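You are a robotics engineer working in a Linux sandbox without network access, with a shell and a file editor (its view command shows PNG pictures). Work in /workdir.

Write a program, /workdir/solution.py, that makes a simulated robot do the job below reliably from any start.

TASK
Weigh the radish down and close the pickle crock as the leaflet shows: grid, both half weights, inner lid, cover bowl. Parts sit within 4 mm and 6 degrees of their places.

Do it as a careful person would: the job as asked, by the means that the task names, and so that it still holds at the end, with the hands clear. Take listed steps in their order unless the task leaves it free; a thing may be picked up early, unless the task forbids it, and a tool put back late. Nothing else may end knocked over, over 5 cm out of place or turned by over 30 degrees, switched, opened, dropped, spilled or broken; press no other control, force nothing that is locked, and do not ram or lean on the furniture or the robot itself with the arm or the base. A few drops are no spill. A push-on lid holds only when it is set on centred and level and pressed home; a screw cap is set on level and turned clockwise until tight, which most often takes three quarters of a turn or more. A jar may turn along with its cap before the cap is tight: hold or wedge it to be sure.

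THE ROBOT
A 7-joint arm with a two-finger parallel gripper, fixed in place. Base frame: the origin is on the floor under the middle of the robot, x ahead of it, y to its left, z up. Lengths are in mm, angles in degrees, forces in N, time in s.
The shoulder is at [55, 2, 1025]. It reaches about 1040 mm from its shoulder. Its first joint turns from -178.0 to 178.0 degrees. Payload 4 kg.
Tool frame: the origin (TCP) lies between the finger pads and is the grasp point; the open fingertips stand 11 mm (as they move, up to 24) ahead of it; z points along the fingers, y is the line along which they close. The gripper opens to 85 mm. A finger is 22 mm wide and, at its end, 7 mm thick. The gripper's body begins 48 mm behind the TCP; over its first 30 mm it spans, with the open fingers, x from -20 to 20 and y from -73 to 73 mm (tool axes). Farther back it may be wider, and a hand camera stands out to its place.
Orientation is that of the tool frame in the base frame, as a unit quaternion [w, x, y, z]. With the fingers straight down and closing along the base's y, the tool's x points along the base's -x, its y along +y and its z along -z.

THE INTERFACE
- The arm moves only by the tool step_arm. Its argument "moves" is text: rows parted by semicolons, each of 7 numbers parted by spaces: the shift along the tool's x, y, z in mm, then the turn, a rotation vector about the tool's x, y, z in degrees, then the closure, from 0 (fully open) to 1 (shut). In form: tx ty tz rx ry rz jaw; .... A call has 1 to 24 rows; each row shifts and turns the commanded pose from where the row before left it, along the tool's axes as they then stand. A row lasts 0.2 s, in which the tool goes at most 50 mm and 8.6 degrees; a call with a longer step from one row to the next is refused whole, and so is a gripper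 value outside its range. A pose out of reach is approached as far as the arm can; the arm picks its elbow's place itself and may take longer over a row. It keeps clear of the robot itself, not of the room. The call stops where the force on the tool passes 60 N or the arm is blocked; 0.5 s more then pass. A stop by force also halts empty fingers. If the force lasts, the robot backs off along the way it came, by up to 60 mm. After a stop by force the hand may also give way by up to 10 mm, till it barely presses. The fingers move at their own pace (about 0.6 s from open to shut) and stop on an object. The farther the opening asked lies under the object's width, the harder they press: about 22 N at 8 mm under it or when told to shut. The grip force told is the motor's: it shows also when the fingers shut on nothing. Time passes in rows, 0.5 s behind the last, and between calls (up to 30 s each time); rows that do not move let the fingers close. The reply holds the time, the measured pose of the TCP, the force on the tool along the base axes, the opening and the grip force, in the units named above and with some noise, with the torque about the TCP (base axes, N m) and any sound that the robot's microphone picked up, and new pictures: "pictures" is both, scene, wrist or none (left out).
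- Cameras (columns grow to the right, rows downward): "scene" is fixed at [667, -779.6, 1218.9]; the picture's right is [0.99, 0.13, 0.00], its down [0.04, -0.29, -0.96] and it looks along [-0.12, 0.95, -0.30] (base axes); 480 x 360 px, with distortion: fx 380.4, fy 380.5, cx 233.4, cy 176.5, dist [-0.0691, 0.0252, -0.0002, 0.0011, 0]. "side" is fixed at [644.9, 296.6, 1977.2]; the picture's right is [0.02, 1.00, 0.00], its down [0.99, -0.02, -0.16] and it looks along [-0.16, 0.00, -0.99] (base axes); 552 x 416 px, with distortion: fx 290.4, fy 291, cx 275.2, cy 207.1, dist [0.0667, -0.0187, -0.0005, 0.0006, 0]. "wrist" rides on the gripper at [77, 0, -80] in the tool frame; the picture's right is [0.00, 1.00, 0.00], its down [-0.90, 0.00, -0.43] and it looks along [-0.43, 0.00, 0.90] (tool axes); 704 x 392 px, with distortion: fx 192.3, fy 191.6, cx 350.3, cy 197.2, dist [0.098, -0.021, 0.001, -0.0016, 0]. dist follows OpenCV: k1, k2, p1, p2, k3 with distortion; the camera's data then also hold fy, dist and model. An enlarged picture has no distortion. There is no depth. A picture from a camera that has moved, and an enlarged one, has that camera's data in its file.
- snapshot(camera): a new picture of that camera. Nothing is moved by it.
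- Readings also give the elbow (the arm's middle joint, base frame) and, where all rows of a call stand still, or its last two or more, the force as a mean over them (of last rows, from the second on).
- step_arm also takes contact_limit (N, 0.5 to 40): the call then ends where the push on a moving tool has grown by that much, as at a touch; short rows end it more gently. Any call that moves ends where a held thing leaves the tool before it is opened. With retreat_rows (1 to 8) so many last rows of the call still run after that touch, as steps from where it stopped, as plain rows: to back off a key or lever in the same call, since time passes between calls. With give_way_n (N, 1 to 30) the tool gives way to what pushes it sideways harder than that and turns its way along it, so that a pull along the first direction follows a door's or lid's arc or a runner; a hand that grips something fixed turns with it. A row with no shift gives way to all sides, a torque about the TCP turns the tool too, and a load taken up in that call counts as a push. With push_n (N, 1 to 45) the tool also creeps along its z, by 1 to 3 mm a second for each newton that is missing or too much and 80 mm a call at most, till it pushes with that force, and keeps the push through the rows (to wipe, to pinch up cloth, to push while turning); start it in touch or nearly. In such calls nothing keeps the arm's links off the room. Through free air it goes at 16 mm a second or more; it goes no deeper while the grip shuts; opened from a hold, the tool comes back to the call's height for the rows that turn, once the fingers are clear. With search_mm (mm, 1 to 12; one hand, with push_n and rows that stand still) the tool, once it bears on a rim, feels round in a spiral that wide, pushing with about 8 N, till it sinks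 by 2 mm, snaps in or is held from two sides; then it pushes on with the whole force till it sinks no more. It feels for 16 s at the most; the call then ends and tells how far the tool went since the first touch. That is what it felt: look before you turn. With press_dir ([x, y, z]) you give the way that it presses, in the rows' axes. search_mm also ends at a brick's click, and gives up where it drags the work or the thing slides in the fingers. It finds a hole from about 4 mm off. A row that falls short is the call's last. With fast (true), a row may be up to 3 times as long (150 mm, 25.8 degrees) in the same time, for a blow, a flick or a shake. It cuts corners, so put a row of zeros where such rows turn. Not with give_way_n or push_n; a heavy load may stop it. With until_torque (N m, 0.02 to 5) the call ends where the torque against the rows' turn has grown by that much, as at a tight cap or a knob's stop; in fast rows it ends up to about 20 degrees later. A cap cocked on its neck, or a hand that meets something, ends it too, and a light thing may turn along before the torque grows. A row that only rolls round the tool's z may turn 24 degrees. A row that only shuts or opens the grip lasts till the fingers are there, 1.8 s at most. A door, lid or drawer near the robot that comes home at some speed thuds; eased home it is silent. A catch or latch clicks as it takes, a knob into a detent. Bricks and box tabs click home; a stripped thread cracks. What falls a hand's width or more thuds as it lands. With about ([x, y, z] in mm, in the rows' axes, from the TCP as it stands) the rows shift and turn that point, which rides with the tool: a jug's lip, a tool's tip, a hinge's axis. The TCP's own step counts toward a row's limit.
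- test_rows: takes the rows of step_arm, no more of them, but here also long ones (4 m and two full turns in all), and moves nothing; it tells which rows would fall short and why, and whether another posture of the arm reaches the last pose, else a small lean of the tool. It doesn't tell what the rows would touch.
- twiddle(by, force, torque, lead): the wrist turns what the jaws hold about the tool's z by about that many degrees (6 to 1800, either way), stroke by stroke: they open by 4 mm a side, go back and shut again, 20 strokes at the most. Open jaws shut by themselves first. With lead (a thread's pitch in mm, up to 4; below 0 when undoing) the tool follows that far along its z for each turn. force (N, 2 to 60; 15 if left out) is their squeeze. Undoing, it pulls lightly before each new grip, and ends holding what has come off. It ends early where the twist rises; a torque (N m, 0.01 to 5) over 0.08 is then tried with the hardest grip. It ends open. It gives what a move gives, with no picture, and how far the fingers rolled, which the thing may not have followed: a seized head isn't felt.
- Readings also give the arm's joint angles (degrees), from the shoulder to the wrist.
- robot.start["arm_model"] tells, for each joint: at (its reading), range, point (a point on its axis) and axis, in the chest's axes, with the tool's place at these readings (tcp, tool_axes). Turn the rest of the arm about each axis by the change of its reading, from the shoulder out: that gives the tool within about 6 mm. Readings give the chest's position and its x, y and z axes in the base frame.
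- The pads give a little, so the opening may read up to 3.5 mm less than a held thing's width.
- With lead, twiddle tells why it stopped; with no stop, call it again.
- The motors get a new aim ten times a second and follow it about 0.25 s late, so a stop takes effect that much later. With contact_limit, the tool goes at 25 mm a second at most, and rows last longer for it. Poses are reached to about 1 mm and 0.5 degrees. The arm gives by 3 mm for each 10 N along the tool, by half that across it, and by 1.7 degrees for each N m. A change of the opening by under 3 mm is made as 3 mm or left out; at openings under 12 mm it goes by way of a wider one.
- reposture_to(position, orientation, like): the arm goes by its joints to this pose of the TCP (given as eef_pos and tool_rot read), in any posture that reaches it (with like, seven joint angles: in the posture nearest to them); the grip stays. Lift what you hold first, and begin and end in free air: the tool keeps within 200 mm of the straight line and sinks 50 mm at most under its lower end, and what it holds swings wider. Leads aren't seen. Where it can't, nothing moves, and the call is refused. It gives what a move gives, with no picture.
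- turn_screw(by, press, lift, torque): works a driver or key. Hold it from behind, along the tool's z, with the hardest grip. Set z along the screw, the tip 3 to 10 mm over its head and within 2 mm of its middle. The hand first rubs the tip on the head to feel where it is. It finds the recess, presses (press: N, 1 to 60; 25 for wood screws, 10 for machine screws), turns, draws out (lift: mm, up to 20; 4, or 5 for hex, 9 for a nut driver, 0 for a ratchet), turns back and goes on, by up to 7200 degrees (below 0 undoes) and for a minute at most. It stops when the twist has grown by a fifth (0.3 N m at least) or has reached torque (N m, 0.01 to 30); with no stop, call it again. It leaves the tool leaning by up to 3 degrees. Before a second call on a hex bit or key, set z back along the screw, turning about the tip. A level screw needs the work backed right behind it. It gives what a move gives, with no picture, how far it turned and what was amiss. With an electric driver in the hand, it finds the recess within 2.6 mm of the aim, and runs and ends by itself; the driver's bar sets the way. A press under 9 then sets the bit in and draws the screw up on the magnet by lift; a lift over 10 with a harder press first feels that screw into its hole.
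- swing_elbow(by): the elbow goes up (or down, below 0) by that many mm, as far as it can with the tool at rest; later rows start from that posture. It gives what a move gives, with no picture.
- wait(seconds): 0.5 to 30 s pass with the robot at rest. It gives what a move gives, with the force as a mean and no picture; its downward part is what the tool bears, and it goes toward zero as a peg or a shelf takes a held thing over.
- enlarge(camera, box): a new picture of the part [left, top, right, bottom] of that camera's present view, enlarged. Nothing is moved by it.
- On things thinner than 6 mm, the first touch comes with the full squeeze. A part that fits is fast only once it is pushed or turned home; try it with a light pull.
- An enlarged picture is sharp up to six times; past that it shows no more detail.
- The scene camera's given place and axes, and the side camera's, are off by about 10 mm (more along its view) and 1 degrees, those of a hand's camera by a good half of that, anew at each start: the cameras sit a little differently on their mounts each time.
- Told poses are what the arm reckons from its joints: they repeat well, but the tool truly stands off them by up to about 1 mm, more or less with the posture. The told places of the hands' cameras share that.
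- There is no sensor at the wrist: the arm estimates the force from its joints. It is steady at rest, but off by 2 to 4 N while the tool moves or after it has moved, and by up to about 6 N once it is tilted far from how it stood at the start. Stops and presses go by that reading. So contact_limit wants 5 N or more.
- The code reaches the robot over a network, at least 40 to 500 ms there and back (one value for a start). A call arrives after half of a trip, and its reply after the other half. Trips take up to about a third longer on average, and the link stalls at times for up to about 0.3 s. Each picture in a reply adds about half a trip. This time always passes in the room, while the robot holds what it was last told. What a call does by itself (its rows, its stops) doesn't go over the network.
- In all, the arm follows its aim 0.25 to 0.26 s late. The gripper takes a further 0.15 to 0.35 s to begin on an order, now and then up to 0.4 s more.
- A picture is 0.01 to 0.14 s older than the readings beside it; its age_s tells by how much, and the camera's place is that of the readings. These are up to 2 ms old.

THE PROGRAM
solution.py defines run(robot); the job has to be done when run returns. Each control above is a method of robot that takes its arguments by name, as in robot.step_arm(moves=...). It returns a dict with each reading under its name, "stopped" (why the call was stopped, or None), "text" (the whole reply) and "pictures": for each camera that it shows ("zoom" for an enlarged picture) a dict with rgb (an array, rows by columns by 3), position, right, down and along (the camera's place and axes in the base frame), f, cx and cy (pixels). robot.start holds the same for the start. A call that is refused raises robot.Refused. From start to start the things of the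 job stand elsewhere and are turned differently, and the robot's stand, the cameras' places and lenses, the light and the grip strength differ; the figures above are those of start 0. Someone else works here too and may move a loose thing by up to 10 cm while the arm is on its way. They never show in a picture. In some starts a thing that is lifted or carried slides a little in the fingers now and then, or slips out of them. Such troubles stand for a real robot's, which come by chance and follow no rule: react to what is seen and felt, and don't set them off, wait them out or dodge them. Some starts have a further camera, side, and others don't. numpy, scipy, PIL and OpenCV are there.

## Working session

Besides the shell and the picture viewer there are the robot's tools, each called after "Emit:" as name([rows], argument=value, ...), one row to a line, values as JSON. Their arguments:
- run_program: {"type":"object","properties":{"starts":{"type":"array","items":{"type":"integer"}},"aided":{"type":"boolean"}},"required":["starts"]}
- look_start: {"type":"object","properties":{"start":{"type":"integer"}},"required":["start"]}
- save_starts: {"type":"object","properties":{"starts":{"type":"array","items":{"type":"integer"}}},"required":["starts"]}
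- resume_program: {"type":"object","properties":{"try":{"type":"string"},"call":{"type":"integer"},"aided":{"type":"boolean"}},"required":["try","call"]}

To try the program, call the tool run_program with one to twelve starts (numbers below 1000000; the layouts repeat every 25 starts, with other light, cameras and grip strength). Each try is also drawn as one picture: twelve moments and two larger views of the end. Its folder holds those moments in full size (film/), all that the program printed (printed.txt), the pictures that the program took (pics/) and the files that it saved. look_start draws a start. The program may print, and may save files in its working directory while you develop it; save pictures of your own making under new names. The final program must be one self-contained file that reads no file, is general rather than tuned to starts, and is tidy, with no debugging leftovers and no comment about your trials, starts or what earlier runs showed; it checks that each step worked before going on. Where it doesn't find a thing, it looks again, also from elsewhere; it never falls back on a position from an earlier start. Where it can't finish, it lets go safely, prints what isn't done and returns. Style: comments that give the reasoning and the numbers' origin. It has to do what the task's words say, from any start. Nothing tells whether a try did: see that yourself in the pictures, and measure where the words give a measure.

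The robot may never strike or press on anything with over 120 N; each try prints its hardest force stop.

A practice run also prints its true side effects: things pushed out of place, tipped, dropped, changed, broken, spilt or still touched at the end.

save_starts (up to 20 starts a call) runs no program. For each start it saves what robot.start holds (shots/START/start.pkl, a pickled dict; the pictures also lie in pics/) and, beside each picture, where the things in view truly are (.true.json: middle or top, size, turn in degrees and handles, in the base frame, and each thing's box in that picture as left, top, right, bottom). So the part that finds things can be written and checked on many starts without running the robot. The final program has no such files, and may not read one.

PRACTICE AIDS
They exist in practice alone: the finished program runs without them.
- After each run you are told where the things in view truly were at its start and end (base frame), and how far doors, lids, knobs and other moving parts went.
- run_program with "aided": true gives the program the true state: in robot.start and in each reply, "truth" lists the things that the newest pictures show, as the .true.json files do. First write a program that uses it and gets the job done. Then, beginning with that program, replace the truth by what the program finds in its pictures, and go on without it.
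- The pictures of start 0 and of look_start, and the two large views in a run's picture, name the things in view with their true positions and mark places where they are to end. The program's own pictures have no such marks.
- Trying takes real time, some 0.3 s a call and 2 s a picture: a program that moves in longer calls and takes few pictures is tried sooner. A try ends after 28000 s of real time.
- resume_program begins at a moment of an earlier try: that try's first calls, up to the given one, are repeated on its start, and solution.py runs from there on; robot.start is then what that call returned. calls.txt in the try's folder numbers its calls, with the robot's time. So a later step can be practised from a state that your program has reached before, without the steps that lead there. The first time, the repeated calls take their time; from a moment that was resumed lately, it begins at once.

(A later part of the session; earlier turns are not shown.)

View /workdir/tmp/ov_scene0.jpg

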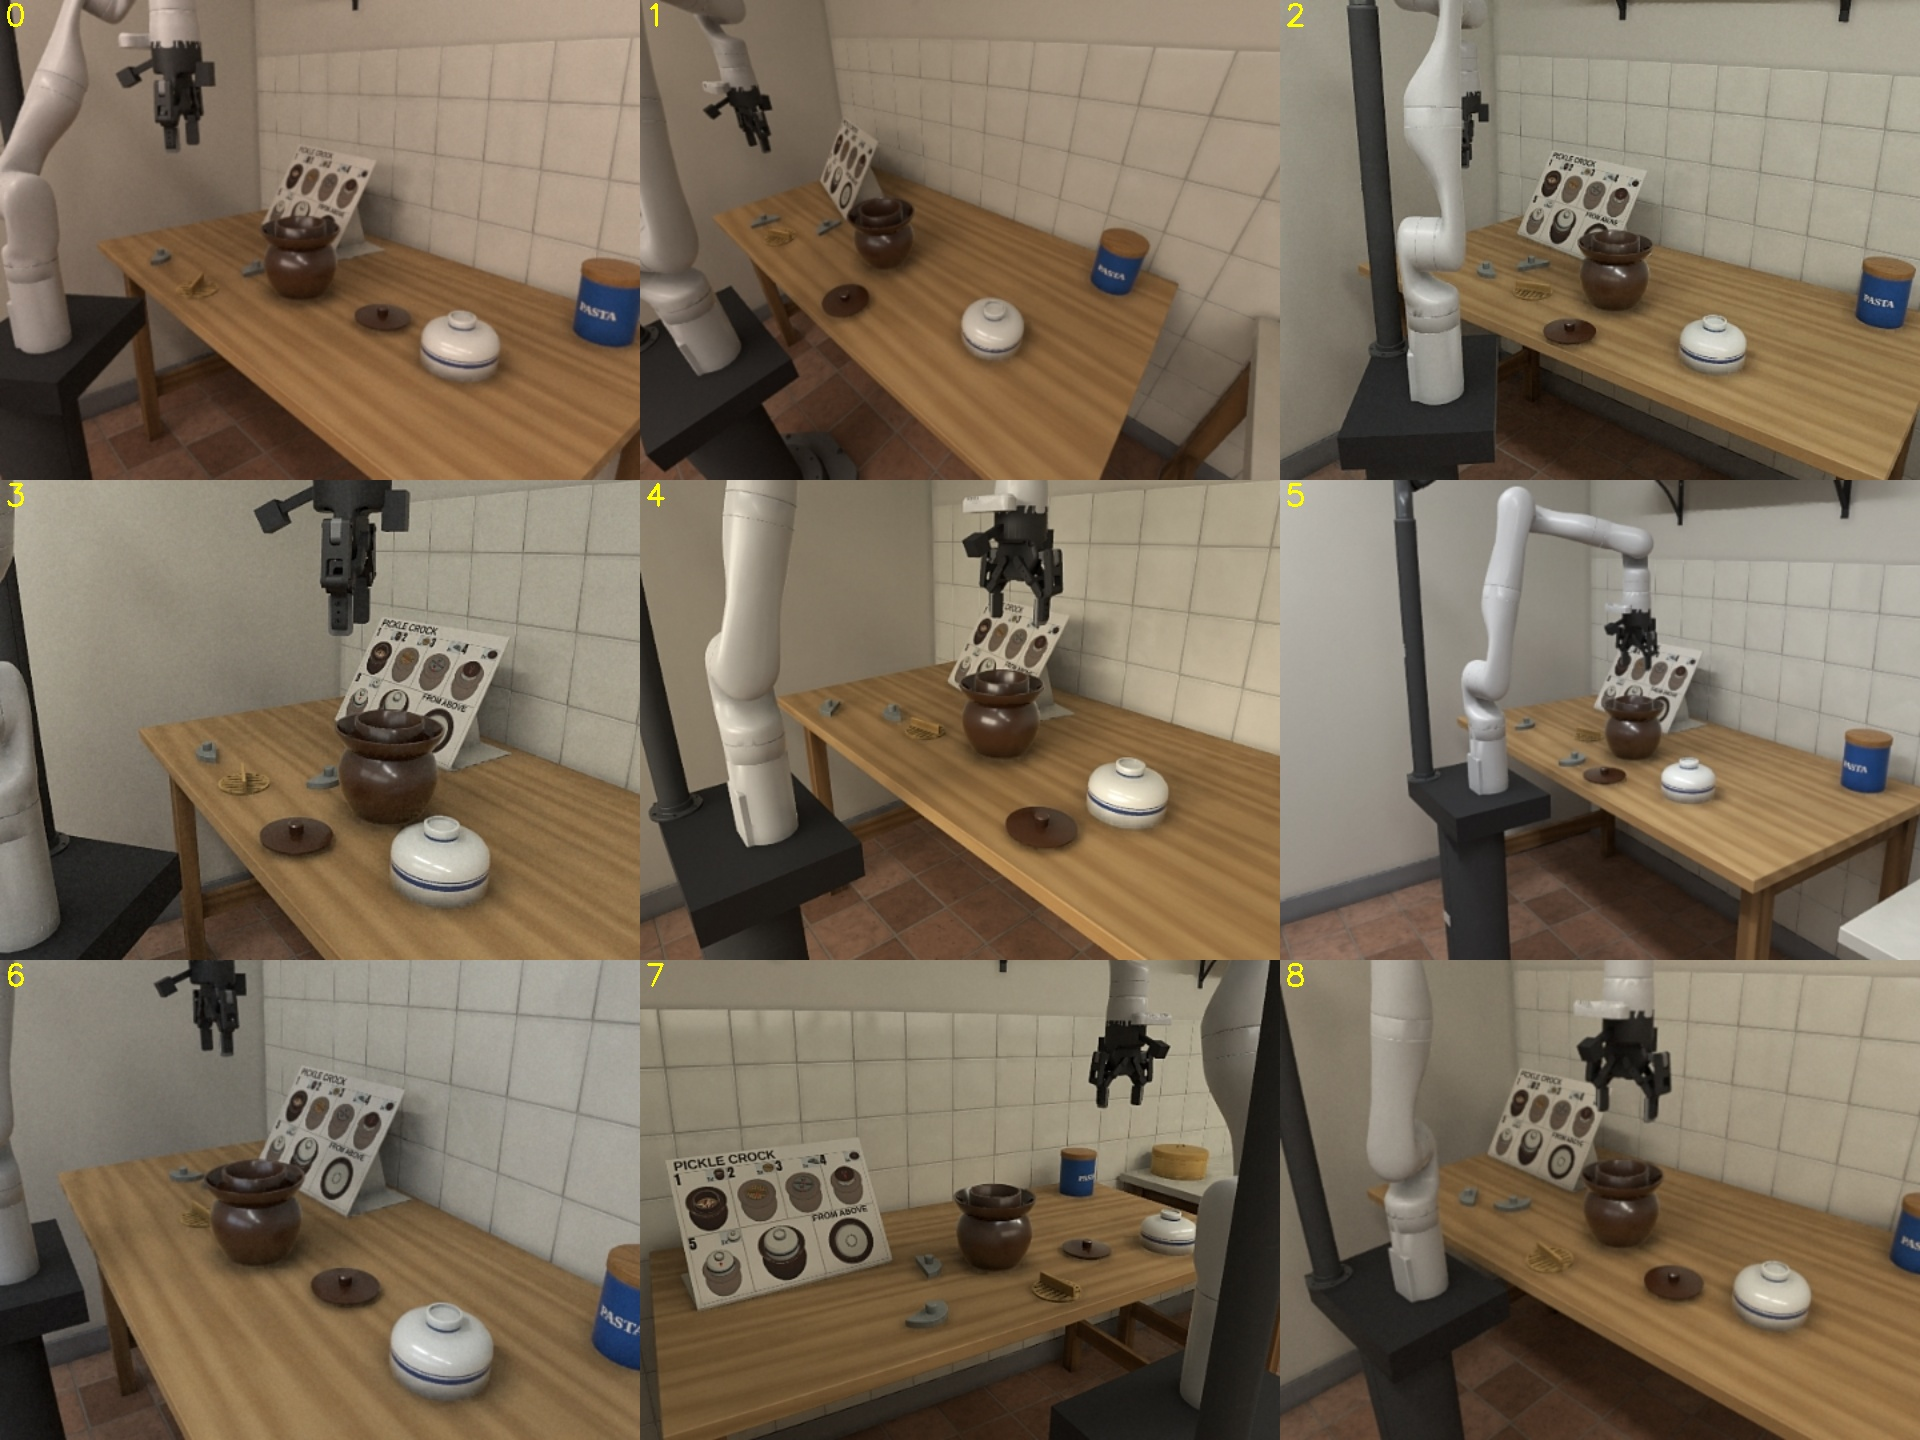

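View /workdir/tmp/ov_wrist1.jpg

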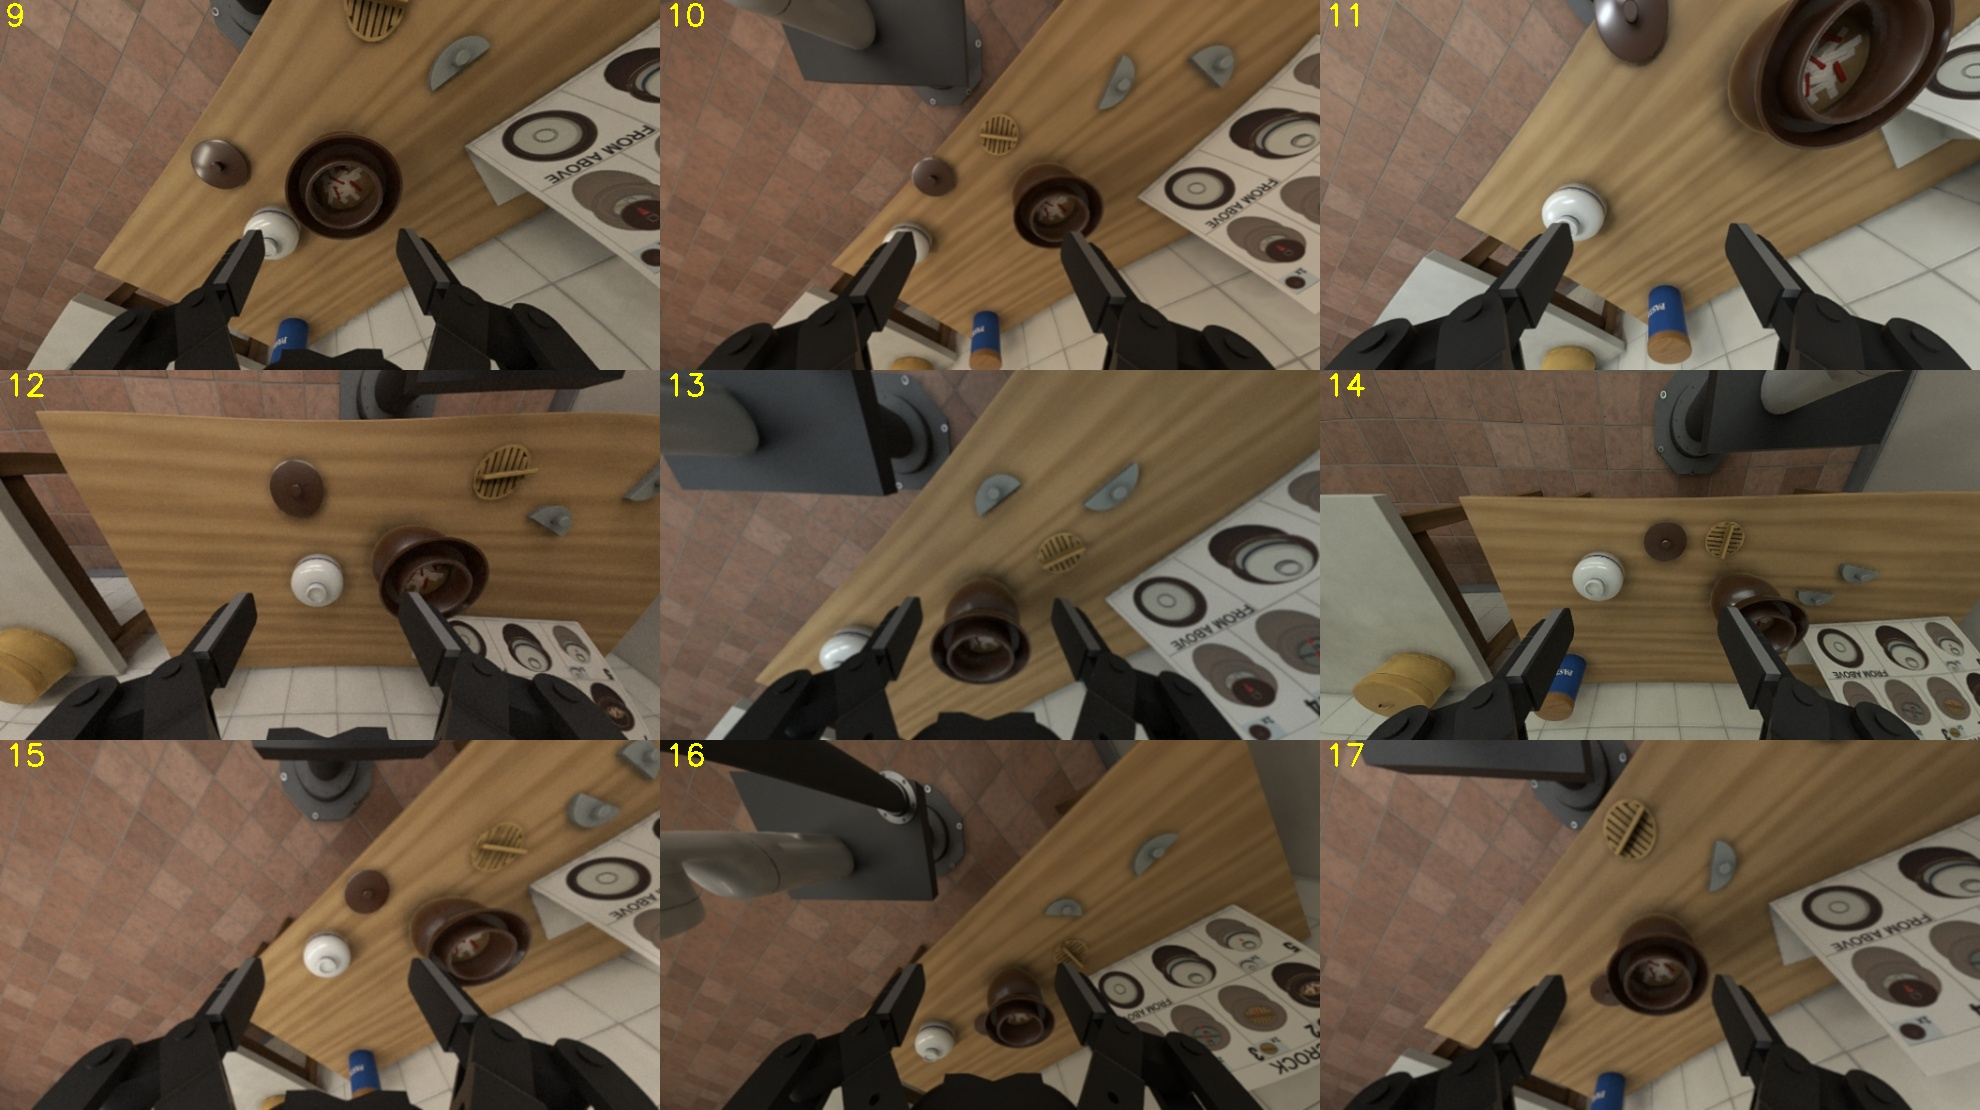

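```bash
cd /workdir; cat > solution.py <<'E'
def run(robot):
    for box in ([15,130,200,270],[20,140,110,210],[95,132,185,202],[35,185,125,255],[100,180,195,250],[225,160,305,240],[190,215,250,285],[285,195,365,265],[365,175,425,230]):
        r=robot.enlarge(camera='scene',box=box)
        print(r['text'], {k:(v.shape if k=='rgb' else v) for k,v in r['pictures']['zoom'].items()})
    print([m for m in dir(robot) if not m.startswith('__')])
E
```

```text
(no output)
```

Emit:
run_program(starts=[7])

```text
start 7: the program ran to its end; ended at 1 s after 9 calls; force stops 0; side effects: none; picture: runs/004_start7/film.png
truly, at the start (base frame, mm): bamboo grid middle [437.0, -25.0, 754.0], turned -173.0 degrees; half weight middle [661.0, 146.0, 756.0], turned 171.0 degrees; half weight middle [462.0, 246.0, 756.0], turned 113.0 degrees; inner lid middle [562.0, -223.0, 755.0], turned -178.0 degrees; cover bowl middle [492.0, -427.0, 784.0], turned 176.0 degrees; pickle crock middle [630.0, 0.0, 824.0], turned -90.0 degrees
truly, at the end (base frame, mm): bamboo grid middle [437.0, -25.0, 754.0], turned -173.0 degrees; half weight middle [661.0, 146.0, 756.0], turned 171.0 degrees; half weight middle [462.0, 246.0, 756.0], turned 113.0 degrees; inner lid middle [562.0, -223.0, 755.0], turned -178.0 degrees; cover bowl middle [492.0, -427.0, 784.0], turned 176.0 degrees; pickle crock middle [630.0, 0.0, 824.0], turned -90.0 degrees
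age_s': 0.055, 'rgb': (358, 480, 3)}
5.02 times; it has an f, cx and cy of its own {'position': array([-331.7,  651. , 1242. ]), 'right': array([-0.4971, -0.8677,  0.    ]), 'down': array([-0.2527,  0.1448, -0.9566]), 'along': array([ 0.8301, -0.4756, -0.2913]), 'f': 2033.0, 'cx': 1098.7, 'cy': 186.5, 'age_s': 0.088, 'rgb': (358, 480, 3)}
5.07 times; it has an f, cx and cy of its own {'position': array([-331.7,  651. , 1242. ]), 'right': array([-0.4971, -0.8677,  0.    ]), 'down': array([-0.2527,  0.1448, -0.9566]), 'along': array([ 0.8301, -0.4756, -0.2913]), 'f': 2052.6, 'cx': 717.1, 'cy': 227.6, 'age_s': 0.055, 'rgb': (358, 480, 3)}
5.02 times; it has an f, cx and cy of its own {'position': array([-331.7,  651. , 1242. ]), 'right': array([-0.4971, -0.8677,  0.    ]), 'down': array([-0.2527,  0.1448, -0.9566]), 'along': array([ 0.8301, -0.4756, -0.2913]), 'f': 2030.6, 'cx': 1020.9, 'cy': -43.2, 'age_s': 0.088, 'rgb': (358, 480, 3)}
4.98 times; it has an f, cx and cy of its own {'position': array([-331.7,  651. , 1242. ]), 'right': array([-0.4971, -0.8677,  0.    ]), 'down': array([-0.2527,  0.1448, -0.9566]), 'along': array([ 0.8301, -0.4756, -0.2913]), 'f': 2016.2, 'cx': 671.4, 'cy': -14.5, 'age_s': 0.045, 'rgb': (358, 480, 3)}
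4.47 times; it has an f, cx and cy of its own {'position': array([-331.7,  651. , 1242. ]), 'right': array([-0.4971, -0.8677,  0.    ]), 'down': array([-0.2527,  0.1448, -0.9566]), 'along': array([ 0.8301, -0.4756, -0.2913]), 'f': 1808.8, 'cx': 98.3, 'cy': 73.7, 'age_s': 0.079, 'rgb': (358, 480, 3)}
5.08 times; it has an f, cx and cy of its own {'position': array([-331.7,  651. , 1242. ]), 'right': array([-0.4971, -0.8677,  0.    ]), 'down': array([-0.2527,  0.1448, -0.9566]), 'along': array([ 0.8301, -0.4756, -0.2913]), 'f': 2055.0, 'cx': 308.5, 'cy': -195.7, 'age_s': 0.045, 'rgb': (358, 480, 3)}
5.06 times; it has an f, cx and cy of its own {'position': array([-331.7,  651. , 1242. ]), 'right': array([-0.4971, -0.8677,  0.    ]), 'down': array([-0.2527,  0.1448, -0.9566]), 'along': array([ 0.8301, -0.4756, -0.2913]), 'f': 2050.2, 'cx': -227.1, 'cy': -94.0, 'age_s': 0.069, 'rgb': (358, 480, 3)}
6.42 times; it has an f, cx and cy of its own {'position': array([-331.7,  651. , 1242. ]), 'right': array([-0.4971, -0.8677,  0.    ]), 'down': array([-0.2527,  0.1448, -0.9566]), 'along': array([ 0.8301, -0.4756, -0.2913]), 'f': 2600.2, 'cx': -809.6, 'cy': 9.7, 'age_s': 0.102, 'rgb': (358, 480, 3)}
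['Refused', '_answer', '_n', 'start']
```

```bash
cd /workdir; ls -R runs/004_start7 | head -60; cat runs/004_start7/calls.txt; cat > mont.py <<'E'
import sys, cv2, numpy as np
def mont(files, out, cols=3, scale=1.0, label=True):
    ims=[]
    for f in files:
        im=cv2.imread(f) if isinstance(f,str) else f
        if scale!=1: im=cv2.resize(im,None,fx=scale,fy=scale,interpolation=cv2.INTER_CUBIC if scale>1 else cv2.INTER_AREA)
        if label and isinstance(f,str): cv2.putText(im,f.split('/')[-1][:-4],(3,14),0,0.5,(0,255,255),1)
        ims.append(im)
    h=max(i.shape[0] for i in ims); w=max(i.shape[1] for i in ims)
    rows=(len(ims)+cols-1)//cols
    M=np.zeros((rows*h,cols*w,3),np.uint8)
    for k,i in enumerate(ims): M[k//cols*h:k//cols*h+i.shape[0],k%cols*w:k%cols*w+i.shape[1]]=i
    cv2.imwrite(out,M)
if __name__=='__main__':
    mont(sys.argv[4:],sys.argv[1],int(sys.argv[2]),float(sys.argv[3]))
E
python3 mont.py tmp/m.png 3 1.3 runs/004_start7/pics/*zoom*.png
```

```text
runs/004_start7:
calls.txt
film
film.png
pics
printed.txt
solution.py

runs/004_start7/film:
00_0s.png
01_0s.png
02_0s.png
03_0s.png
04_0s.png
05_0s.png
06_1s.png
07_1s.png
08_1s.png
09_1s.png
10_1s.png
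11_1s.png

runs/004_start7/pics:
000_scene.json
000_scene.png
000_side.json
000_side.png
000_wrist.json
000_wrist.png
001_zoom.json
001_zoom.png
002_zoom.json
002_zoom.png
003_zoom.json
003_zoom.png
004_zoom.json
004_zoom.png
005_zoom.json
005_zoom.png
006_zoom.json
006_zoom.png
007_zoom.json
007_zoom.png
008_zoom.json
008_zoom.png
009_zoom.json
009_zoom.png
1 0.1 s enlarge
2 0.2 s enlarge
3 0.3 s enlarge
4 0.4 s enlarge
5 0.5 s enlarge
6 0.6 s enlarge
7 0.7 s enlarge
8 0.7 s enlarge
9 0.8 s enlarge
```

View /workdir/tmp/m.png

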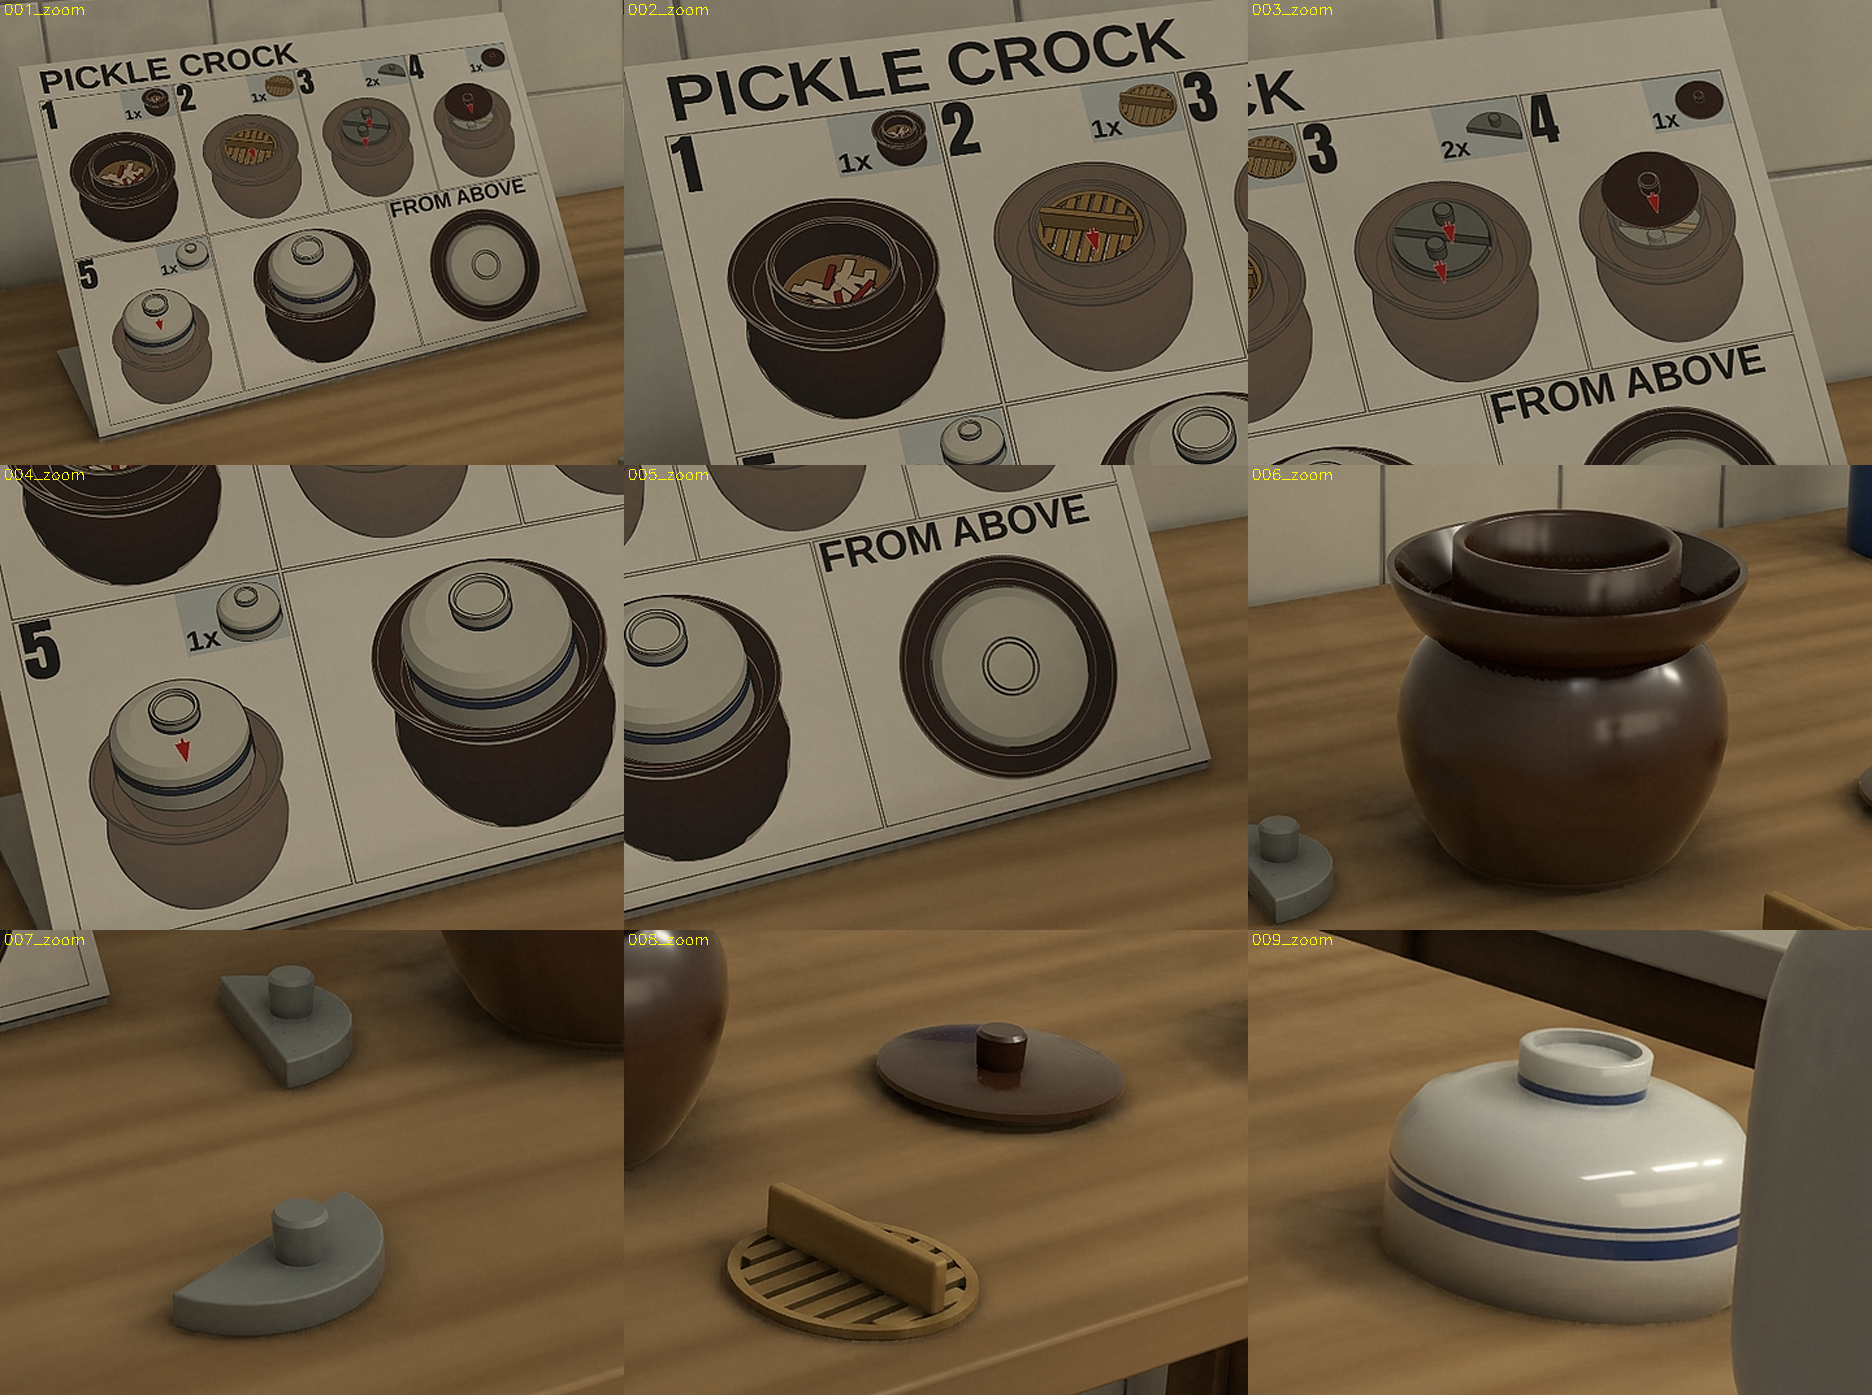

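View /workdir/runs/004_start7/film.png

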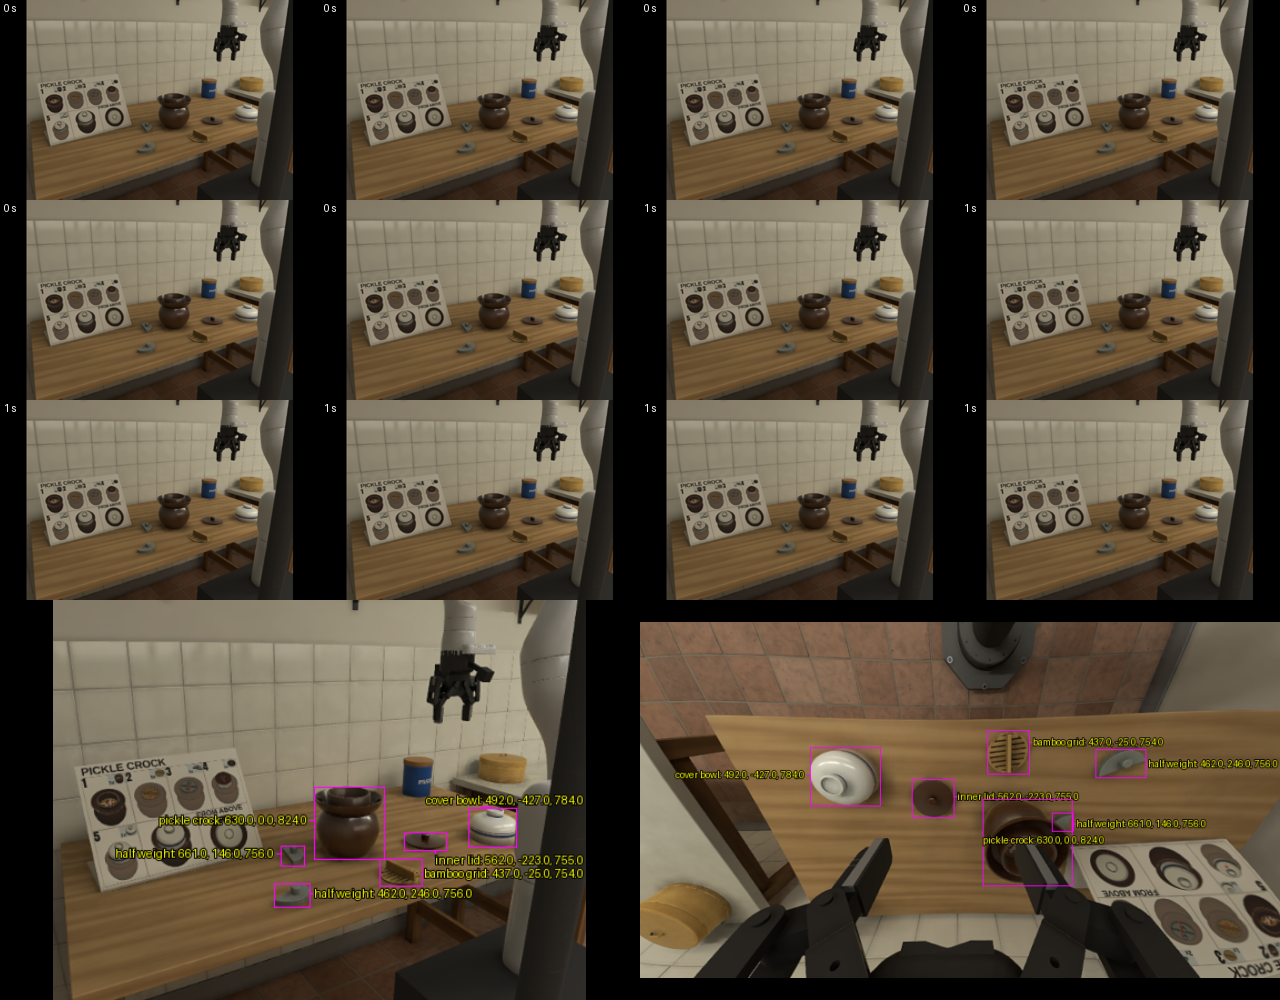

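```bash
cd /workdir; mkdir -p dev; cat > dev/xlib.py <<'E'
import numpy as np, cv2, json, pickle
from scipy.spatial.transform import Rotation as Rot
def qR(q): return Rot.from_quat([q[1],q[2],q[3],q[0]]).as_matrix()
def down(yaw,pitch=0):
    c,s=np.cos(np.radians(yaw)),np.sin(np.radians(yaw))
    R=np.array([[c,s,0],[s,-c,0],[0,0,-1.]])
    return R@Rot.from_euler('y',pitch,degrees=True).as_matrix()
def proj(p,X):
    X=np.atleast_2d(X)-p['position']
    z=X@p['along']; x=X@p['right']/z; y=X@p['down']/z
    if 'dist' in p:
        k1,k2,p1,p2,k3=p['dist']; r2=x*x+y*y; g=1+k1*r2+k2*r2*r2
        x,y=x*g+2*p1*x*y+p2*(r2+2*x*x),y*g+p1*(r2+2*y*y)+2*p2*x*y
    return np.c_[p['f']*x+p['cx'],p.get('fy',p['f'])*y+p['cy']]
class X:
    def __init__(s,robot):
        s.r=robot; s.last=robot.start; s.jaw=0; s.log=[]
        s.p=np.array(s.last['eef_pos']); s.R=qR(s.last['tool_rot'])
        s.yaw=s.az(s.p)+s.last['joint angles'][6]
        y=np.degrees(np.arctan2(s.R[1,0],s.R[0,0])); s.yaw+= (y-s.yaw+180)%360-180; s.pitch=0
    def az(s,p): return np.degrees(np.arctan2(p[1],p[0]-60))
    def go(s,p,yaw=None,pitch=0,jaw=None,step=40,**kw):
        p=np.array(p,float)
        if yaw is None: yaw=s.yaw
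        if jaw is not None: s.jaw=jaw
        n=int(max(1,np.ceil(np.linalg.norm(p-s.p)/step),np.ceil(np.hypot(yaw-s.yaw,pitch-s.pitch)/8)))
        rows=[];p0=s.p.copy()
        for i in range(1,n+1):
            q=p0+(p-p0)*i/n; R=down(s.yaw+(yaw-s.yaw)*i/n,s.pitch+(pitch-s.pitch)*i/n)
            rows.append(list(s.R.T@(q-s.p))+list(Rot.from_matrix(s.R.T@R).as_rotvec(degrees=True))+[s.jaw]); s.p=q;s.R=R
        s.yaw=yaw;s.pitch=pitch
        rows.append([0]*6+[s.jaw])
        for i in range(0,len(rows),24):
            s.last=s.r.step_arm(moves=';'.join(' '.join('%.3f'%v for v in r) for r in rows[i:i+24]),**kw)
            if s.last['stopped']: print('STOP',s.last['text']); break
        l=s.last
        print('t',l['t'],'cmd',p.round(1),round(yaw,1),'got',l['eef_pos'],'rot err',Rot.from_matrix(s.R.T@qR(l['tool_rot'])).as_rotvec(degrees=True).round(2),'F',l['ft_force'],'w',l['grip_width'],l['grip_force'],'J',l['joint angles'])
        return l
    def snap(s,cam='wrist',tag=''):
        r=s.r.snapshot(camera=cam); p=r['pictures'][cam]; s.log.append((tag,cam,r)); return p
    def zoom(s,c,rad,cam='wrist',tag='',p=None):
        if p is None: p=s.snap(cam,tag)
        c=np.array(c,float); a=np.linspace(0,6.28,24)
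        d=c-p['position']; d/=np.linalg.norm(d); u=np.cross(d,p['down']); u/=np.linalg.norm(u); v=np.cross(d,u)
        uv=proj(p,c+rad*(np.outer(np.cos(a),u)+np.outer(np.sin(a),v)))
        H,W=p['rgb'].shape[:2]
        box=[int(max(0,uv[:,0].min())),int(max(0,uv[:,1].min())),int(min(W,uv[:,0].max())),int(min(H,uv[:,1].max()))]
        try: r=s.r.enlarge(camera=cam,box=box)
        except s.r.Refused as e: print('refused',e,box); return None
        z=r['pictures']['zoom']; print(tag,box,r['text'],z['rgb'].shape,z['f'],z['cx'],z['cy']); r['box']=box; r['state']={k:v for k,v in s.last.items() if k!='pictures'}; s.log.append((tag,'zoom',r)); return z
    def save(s): pickle.dump(s.log,open('log.pkl','wb'))
E
cat > dev/e1.py <<'E'
def run(robot):
    x=X(robot)
    T={'crock':(630,0,880,110),'grid':(437,-25,750,65),'w1':(462,246,755,60),'lid':(562,-223,750,70),'bowl':(492,-427,785,85)}
    x.go([450,0,1120],0)
    x.go([330,100,1050],-40)
    for yaw in (-40,50):
        for jaw in (0,0.6,0.75):
            x.go([330,100,1050],yaw,jaw=jaw); x.r.wait(seconds=0.5)
            p=x.snap('scene')
            x.zoom([330,100,1100],80,'scene','grip',p)
            if jaw==0: x.zoom([330,100,1170],170,'scene','grip',p)
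    x.go([450,0,1120],0,jaw=0)
    for k,(a,b,c,r) in T.items():
        az=x.az([a,b])
        for dy,h,back,pitch in ((0,130,-10,0),(-100,130,-10,0),(100,130,-10,0),(0,110,70,-20)):
            yaw=az+dy; d=np.array([np.cos(np.radians(yaw)),np.sin(np.radians(yaw)),0])
            x.go(np.array([a,b,max(c+h,950)])+back*d,yaw,pitch)
            x.zoom([a,b,c],r,tag=k)
        x.go([a,b,1050],az)
    x.save()
E
cat dev/xlib.py dev/e1.py > solution.py
```

```text
(no output)
```

Emit:
run_program(starts=[7])

```text
start 7: the program ran to its end; ended at 114 s after 99 calls; force stops 0; side effects: none; picture: runs/005_start7/film.png
truly, at the start (base frame, mm): bamboo grid middle [437.0, -25.0, 754.0], turned -173.0 degrees; half weight middle [661.0, 146.0, 756.0], turned 171.0 degrees; half weight middle [462.0, 246.0, 756.0], turned 113.0 degrees; inner lid middle [562.0, -223.0, 755.0], turned -178.0 degrees; cover bowl middle [492.0, -427.0, 784.0], turned 176.0 degrees; pickle crock middle [630.0, 0.0, 824.0], turned -90.0 degrees
truly, at the end (base frame, mm): bamboo grid middle [437.0, -25.0, 754.0], turned -173.0 degrees; half weight middle [661.0, 146.0, 756.0], turned 171.0 degrees; half weight middle [462.0, 246.0, 756.0], turned 113.0 degrees; inner lid middle [562.0, -223.0, 755.0], turned -178.0 degrees; cover bowl middle [492.0, -427.0, 784.0], turned 176.0 degrees; lid middle [960.0, -550.0, 866.0], turned -90.0 degrees; pickle crock middle [630.0, 0.0, 824.0], turned -90.0 degrees; stoneware jar middle [960.0, -550.0, 801.0], turned -90.0 degrees
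 [-0.2, -0.4, 0.5] w 85.3 0.0 J [-15.7, 53.1, 29.7, 45.9, -29.1, 82.7, 44.1]
lid [277, 196, 363, 283] 4.56 times; it has an f, cx and cy of its own (390, 704, 3) 876.4 487.6 5.3
t 87.0 cmd [ 567.6 -214.7  950. ] -124.0 got [679.9, -251.4, 942.3] rot err [  4.32  -4.66 -30.84] F [-1.8, -0.3, 0.1] w 85.3 0.0 J [-9.9, 56.4, 46.7, 44.0, -43.2, 87.7, -52.6]
lid [397, 121, 517, 224] 3.83 times; it has an f, cx and cy of its own (390, 704, 3) 737.1 -39.5 288.0
t 93.6 cmd [ 559.6 -232.7  950. ] 76.0 got [682.2, -271.1, 941.0] rot err [ -5.77   2.86 -30.87] F [-0.3, 0.1, 0.8] w 85.3 0.0 J [-21.5, 54.8, 14.8, 39.1, -17.5, 83.7, 138.2]
lid [159, 18, 306, 160] 2.91 times; it has an f, cx and cy of its own (390, 704, 3) 560.0 671.3 492.1
t 96.2 cmd [ 626.  -251.4  950. ] -24.0 got [717.3, -261.3, 944.7] rot err [-19.16  14.96 -74.88] F [-0.6, -1.3, 1.0] w 85.3 0.1 J [-18.8, 70.6, 27.9, 2.2, -21.8, 105.8, 74.4]
lid [180, 147, 293, 240] 4.24 times; it has an f, cx and cy of its own (390, 704, 3) 816.1 811.8 210.8
t 98.4 cmd [ 562. -223. 1050.] -24.0 got [657.2, -334.5, 1023.2] rot err [  7.81  14.71 -77.05] F [-0.7, -1.2, 0.9] w 85.3 0.1 J [-33.4, 58.2, 18.3, 18.0, -31.6, 101.8, 89.2]
t 100.1 cmd [ 484.9 -420.   950. ] -44.7 got [670.1, -340.7, 1015.7] rot err [ 10.73  13.82 -95.85] F [-1.9, 0.2, 0.0] w 85.3 0.1 J [-35.4, 65.3, 18.6, 3.0, -34.0, 107.8, 82.8]
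bowl [242, 243, 342, 353] 3.75 times; it has an f, cx and cy of its own (390, 704, 3) 721.8 562.8 -166.7
t 103.7 cmd [ 500.2 -421.2  950. ] -144.7 got [669.4, -324.9, 1019.8] rot err [ 11.96 -12.79 -95.9 ] F [-1.0, 0.7, 0.8] w 85.3 0.2 J [-31.4, 58.4, 22.6, 18.7, -35.1, 100.7, -12.8]
bowl [463, 134, 653, 262] 3.15 times; it has an f, cx and cy of its own (390, 704, 3) 605.2 -250.2 193.1
t 110.2 cmd [ 486.3 -435.2  950. ] 55.3 got [678.0, -332.9, 1018.1] rot err [-10.06  12.84 -44.29] F [-2.9, -0.2, 0.5] w 85.3 0.2 J [-34.3, 65.5, 42.1, 1.8, -57.8, 108.4, 129.8]
bowl [70, 168, 245, 290] 3.32 times; it has an f, cx and cy of its own (390, 704, 3) 638.6 937.3 94.6
t 112.1 cmd [ 541.8 -476.2  950. ] -44.7 got [690.0, -330.3, 1020.4] rot err [ -19.49   27.13 -124.39] F [-1.4, 0.9, 1.3] w 85.3 0.0 J [-31.6, 64.9, 48.5, 2.0, -59.5, 106.7, 109.5]
bowl [139, 206, 274, 317] 3.65 times; it has an f, cx and cy of its own (390, 704, 3) 702.8 841.3 -29.4
t 113.7 cmd [ 492. -427. 1050.] -44.7 got [688.1, -333.2, 1022.0] rot err [   2.88   16.68 -124.39] F [-1.0, -1.0, 0.6] w 85.3 0.0 J [-32.3, 64.9, 47.9, 1.7, -60.0, 106.9, 109.7]
```

```bash
cd /workdir; cut -c1-260 runs/005_start7/printed.txt | head -50; ls runs/005_start7
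```

```text
t 5.4 cmd [ 450.    0. 1120.] 0 got [450.3, 0.1, 1119.6] rot err [-0.11 -0.11 -0.11] F [-0.6, -0.4, 0.7] w 85.3 0.0 J [0.8, 10.5, 1.1, 81.2, -0.1, 88.4, 0.3]
t 7.3 cmd [ 330.  100. 1050.] -40 got [329.9, 100.0, 1049.7] rot err [0.19 0.18 0.13] F [0.0, -0.3, 2.0] w 85.3 0.0 J [13.1, -2.0, -6.6, 107.9, -0.3, 73.8, -59.7]
t 8.2 cmd [ 330.  100. 1050.] -40 got [330.0, 99.9, 1049.6] rot err [ 0.25  0.03 -0.01] F [-0.1, -0.5, 2.1] w 85.3 0.0 J [13.1, -1.9, -6.6, 107.8, -0.3, 73.9, -59.6]
grip [266, 85, 342, 161] 4.67 times; it has an f, cx and cy of its own (358, 480, 3) 1891.0 -91.7 430.6
grip [224, 3, 390, 170] 2.10 times; it has an f, cx and cy of its own (358, 480, 3) 851.1 82.1 371.9
t 11.5 cmd [ 330.  100. 1050.] -40 got [330.0, 99.9, 1049.7] rot err [ 0.25  0.03 -0.01] F [-0.1, -0.4, 2.0] w 34.3 0.1 J [13.1, -1.9, -6.6, 107.8, -0.3, 73.9, -59.6]
grip [266, 85, 342, 161] 4.67 times; it has an f, cx and cy of its own (358, 480, 3) 1891.0 -91.7 430.6
t 14.2 cmd [ 330.  100. 1050.] -40 got [330.0, 99.9, 1049.7] rot err [ 0.25  0.03 -0.01] F [-0.2, -0.5, 1.8] w 21.6 0.1 J [13.1, -1.9, -6.6, 107.8, -0.3, 73.9, -59.6]
grip [266, 85, 342, 161] 4.67 times; it has an f, cx and cy of its own (358, 480, 3) 1891.0 -91.7 430.6
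t 18.6 cmd [ 330.  100. 1050.] 50 got [330.1, 100.7, 1049.3] rot err [ 0.1  -0.21 -0.05] F [-0.4, -0.3, 0.2] w 85.3 0.0 J [15.0, -1.6, -5.1, 107.5, -0.1, 74.3, 30.1]
grip [266, 85, 342, 161] 4.67 times; it has an f, cx and cy of its own (358, 480, 3) 1891.0 -91.7 430.6
grip [224, 3, 390, 170] 2.10 times; it has an f, cx and cy of its own (358, 480, 3) 851.1 82.1 371.9
t 21.5 cmd [ 330.  100. 1050.] 50 got [330.1, 100.7, 1049.4] rot err [ 0.1  -0.21 -0.05] F [-0.7, -0.4, 0.3] w 33.5 0.0 J [14.9, -1.6, -5.1, 107.5, -0.1, 74.3, 30.0]
grip [266, 85, 342, 161] 4.67 times; it has an f, cx and cy of its own (358, 480, 3) 1891.0 -91.7 430.6
t 24.1 cmd [ 330.  100. 1050.] 50 got [330.1, 100.7, 1049.4] rot err [ 0.1  -0.21 -0.05] F [-0.5, -0.3, 0.2] w 21.6 0.1 J [14.9, -1.6, -5.1, 107.5, -0.1, 74.3, 30.0]
grip [266, 85, 342, 161] 4.67 times; it has an f, cx and cy of its own (358, 480, 3) 1891.0 -91.7 430.6
t 27.5 cmd [ 450.    0. 1120.] 0 got [449.7, -0.1, 1119.7] rot err [ 0.23 -0.11 -0.23] F [-1.3, -0.3, -0.2] w 85.3 0.2 J [4.9, 10.3, 6.7, 81.4, -1.4, 88.5, 1.8]
t 29.6 cmd [ 620.    0. 1010.] 0.0 got [620.1, 0.3, 1010.0] rot err [ 0.23 -0.11 -0.34] F [-0.5, -0.6, 0.7] w 85.3 0.0 J [4.4, 36.3, 9.3, 62.0, -5.7, 82.2, 4.2]
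crock [250, 62, 449, 263] 1.99 times; it has an f, cx and cy of its own (390, 704, 3) 383.4 352.9 260.3
t 33.2 cmd [ 631.7    9.8 1010. ] -100.0 got [632.1, 10.3, 1009.5] rot err [-0.01 -0.16 -0.02] F [0.2, -0.6, 1.0] w 85.3 0.0 J [15.1, 39.7, 30.8, 59.4, -19.2, 85.4, -88.8]
crock [251, 60, 450, 262] 1.98 times; it has an f, cx and cy of its own (390, 704, 3) 381.6 351.1 262.8
t 39.8 cmd [ 631.7   -9.8 1010. ] 100.0 got [632.3, -9.7, 1009.1] rot err [-0.24 -0.1  -0.23] F [0.0, -0.3, 0.8] w 85.3 0.0 J [-7.1, 38.8, -13.1, 58.5, 8.3, 83.3, 96.1]
crock [248, 60, 448, 263] 1.98 times; it has an f, cx and cy of its own (390, 704, 3) 379.8 355.7 261.5
t 42.5 cmd [700.   0. 990.] 0.0 got [677.3, -2.9, 994.5] rot err [ -9.21   6.37 -29.49] F [1.1, -1.0, 1.1] w 85.3 0.0 J [3.3, 63.2, 3.9, 11.8, 3.8, 116.6, 31.0]
crock [216, 91, 417, 288] 2.03 times; it has an f, cx and cy of its own (390, 704, 3) 389.7 415.5 210.1
t 44.6 cmd [ 630.    0. 1050.] 0.0 got [611.2, -41.5, 1047.2] rot err [  1.39   6.38 -30.99] F [-0.8, -0.8, 0.3] w 85.3 0.0 J [-4.3, 30.0, 3.8, 66.2, -5.7, 78.6, 39.4]
t 46.6 cmd [427.  -24.3 950. ] -3.8 got [461.0, -160.8, 924.8] rot err [  2.18   6.31 -30.75] F [-0.5, 0.4, 1.8] w 85.3 0.0 J [-22.2, 21.7, 5.0, 104.1, -9.5, 51.2, 59.6]
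grid [180, 95, 300, 200] 3.81 times; it has an f, cx and cy of its own (390, 704, 3) 732.5 750.1 379.6
t 50.2 cmd [439.4 -15.3 950. ] -103.8 got [467.5, -146.6, 926.1] rot err [  5.82  -3.1  -31.03] F [-1.8, 0.2, 0.3] w 85.3 0.1 J [-3.6, 22.6, 27.3, 104.7, -19.8, 53.1, -32.3]
grid [319, 199, 398, 281] 4.83 times; it has an f, cx and cy of its own (390, 704, 3) 929.4 312.4 -8.7
t 56.9 cmd [438.1 -34.9 950. ] 96.2 got [476.2, -164.3, 925.6] rot err [ -6.62   0.96 -30.83] F [-1.7, -1.0, 0.4] w 85.3 0.2 J [-39.6, 25.0, -19.8, 100.6, 3.9, 51.7, 146.5]
grid [318, 0, 452, 105] 4.08 times; it has an f, cx and cy of its own (390, 704, 3) 784.0 216.3 753.6
t 60.4 cmd [506.8 -29.6 950. ] -3.8 got [531.7, -124.3, 933.3] rot err [ -9.01   6.36 -29.86] F [-1.0, -1.3, 0.2] w 85.3 0.1 J [-3.7, 37.4, 10.8, 76.4, 2.2, 77.1, 39.6]
grid [190, 109, 302, 206] 4.10 times; it has an f, cx and cy of its own (390, 704, 3) 788.6 759.6 354.5
t 62.2 cmd [ 437.  -25. 1050.] -3.8 got [460.4, -161.3, 1025.9] rot err [  2.06   6.2  -31.  ] F [-0.5, -0.7, 0.0] w 85.3 0.0 J [-19.3, 15.3, 8.8, 92.8, -8.4, 68.7, 57.7]
t 64.6 cmd [453.5 240.8 950. ] 31.5 got [347.2, 80.2, 926.2] rot err [ -2.1    6.16 -31.14] F [-1.0, -0.1, 1.7] w 85.3 0.0 J [3.8, 4.6, -10.5, 127.5, -1.1, 41.7, 49.1]
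w1 [299, 0, 430, 55] 5.64 times; it has an f, cx and cy of its own (390, 704, 3) 1085.0 275.3 1100.1
t 68.1 cmd [458.3 255.3 950. ] -68.5 got [344.7, 94.8, 926.9] rot err [  6.38   0.71 -30.87] F [-1.1, -0.6, 2.0] w 85.3 0.1 J [12.8, 4.5, -4.2, 127.3, -1.6, 42.0, -53.5]
w1 [164, 123, 273, 210] 4.59 times; it has an f, cx and cy of its own (390, 704, 3) 882.2 923.3 332.6
t 74.7 cmd [468.6 238.5 950. ] 131.5 got [362.2, 86.2, 928.2] rot err [ -5.74  -3.14 -30.77] F [-1.2, -0.3, 0.4] w 85.3 0.1 J [-6.3, 7.2, -22.5, 124.7, 2.1, 42.4, 144.9]
w1 [421, 142, 521, 225] 4.76 times; it has an f, cx and cy of its own (390, 704, 3) 915.8 -199.0 259.4
t 78.3 cmd [521.7 282.5 950. ] 31.5 got [385.5, 151.2, 934.7] rot err [-12.45   6.2  -28.24] F [-1.6, -1.6, 0.0] w 85.3 0.1 J [37.8, 21.9, 6.1, 103.4, 8.8, 66.0, 25.4]
w1 [287, 0, 445, 72] 4.66 times; it has an f, cx and cy of its own (390, 704, 3) 896.2 282.2 905.7
t 80.1 cmd [ 462.  246. 1050.] 31.5 got [342.6, 83.6, 1027.3] rot err [ -2.07   6.05 -31.14] F [-0.8, -1.4, 1.0] w 85.3 0.0 J [25.8, -4.9, 10.2, 115.2, -0.6, 63.5, 47.3]
t 83.5 cmd [ 552.9 -218.9  950. ] -24.0 got [669.3, -262.8, 939.9] rot err [  3.81   5.12 -30.92] F [-0.2, -0.4, 0.5] w 85.3 0.0 J [-15.7, 53.1, 29.7, 45.9, -29.1, 82.7, 44.1]
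lid [277, 196, 363, 283] 4.56 times; it has an f, cx and cy of its own (390, 704, 3) 876.4 487.6 5.3
t 87.0 cmd [ 567.6 -214.7  950. ] -124.0 got [679.9, -251.4, 942.3] rot err [  4.32  -4.66 -30.84] F [-1.8, -0.3, 0.1] w 85.3 0.0 J [-9.9, 56.4, 46.7, 44.0, -43.2, 87.7, -52.6]
lid [397, 121, 517, 224] 3.83 times; it has an f, cx and cy of its own (390, 704, 3) 737.1 -39.5 288.0
t 93.6 cmd [ 559.6 -232.7  950. ] 76.0 got [682.2, -271.1, 941.0] rot err [ -5.77   2.86 -30.87] F [-0.3, 0.1, 0.8] w 85.3 0.0 J [-21.5, 54.8, 14.8, 39.1, -17.5, 83.7, 138.2]
lid [159, 18, 306, 160] 2.91 times; it has an f, cx and cy of its own (390, 704, 3) 560.0 671.3 492.1
calls.txt
film
film.png
log.pkl
pics
printed.txt
solution.py
```

```bash
cd /workdir; F=$(ls runs/005_start7/pics/*zoom.png); python3 mont.py tmp/m.png 4 1 $(echo "$F" | head -8); python3 mont.py tmp/m2.png 2 1.3 $(echo "$F" | sed -n '9,12p')
```

```text
(no output)
```

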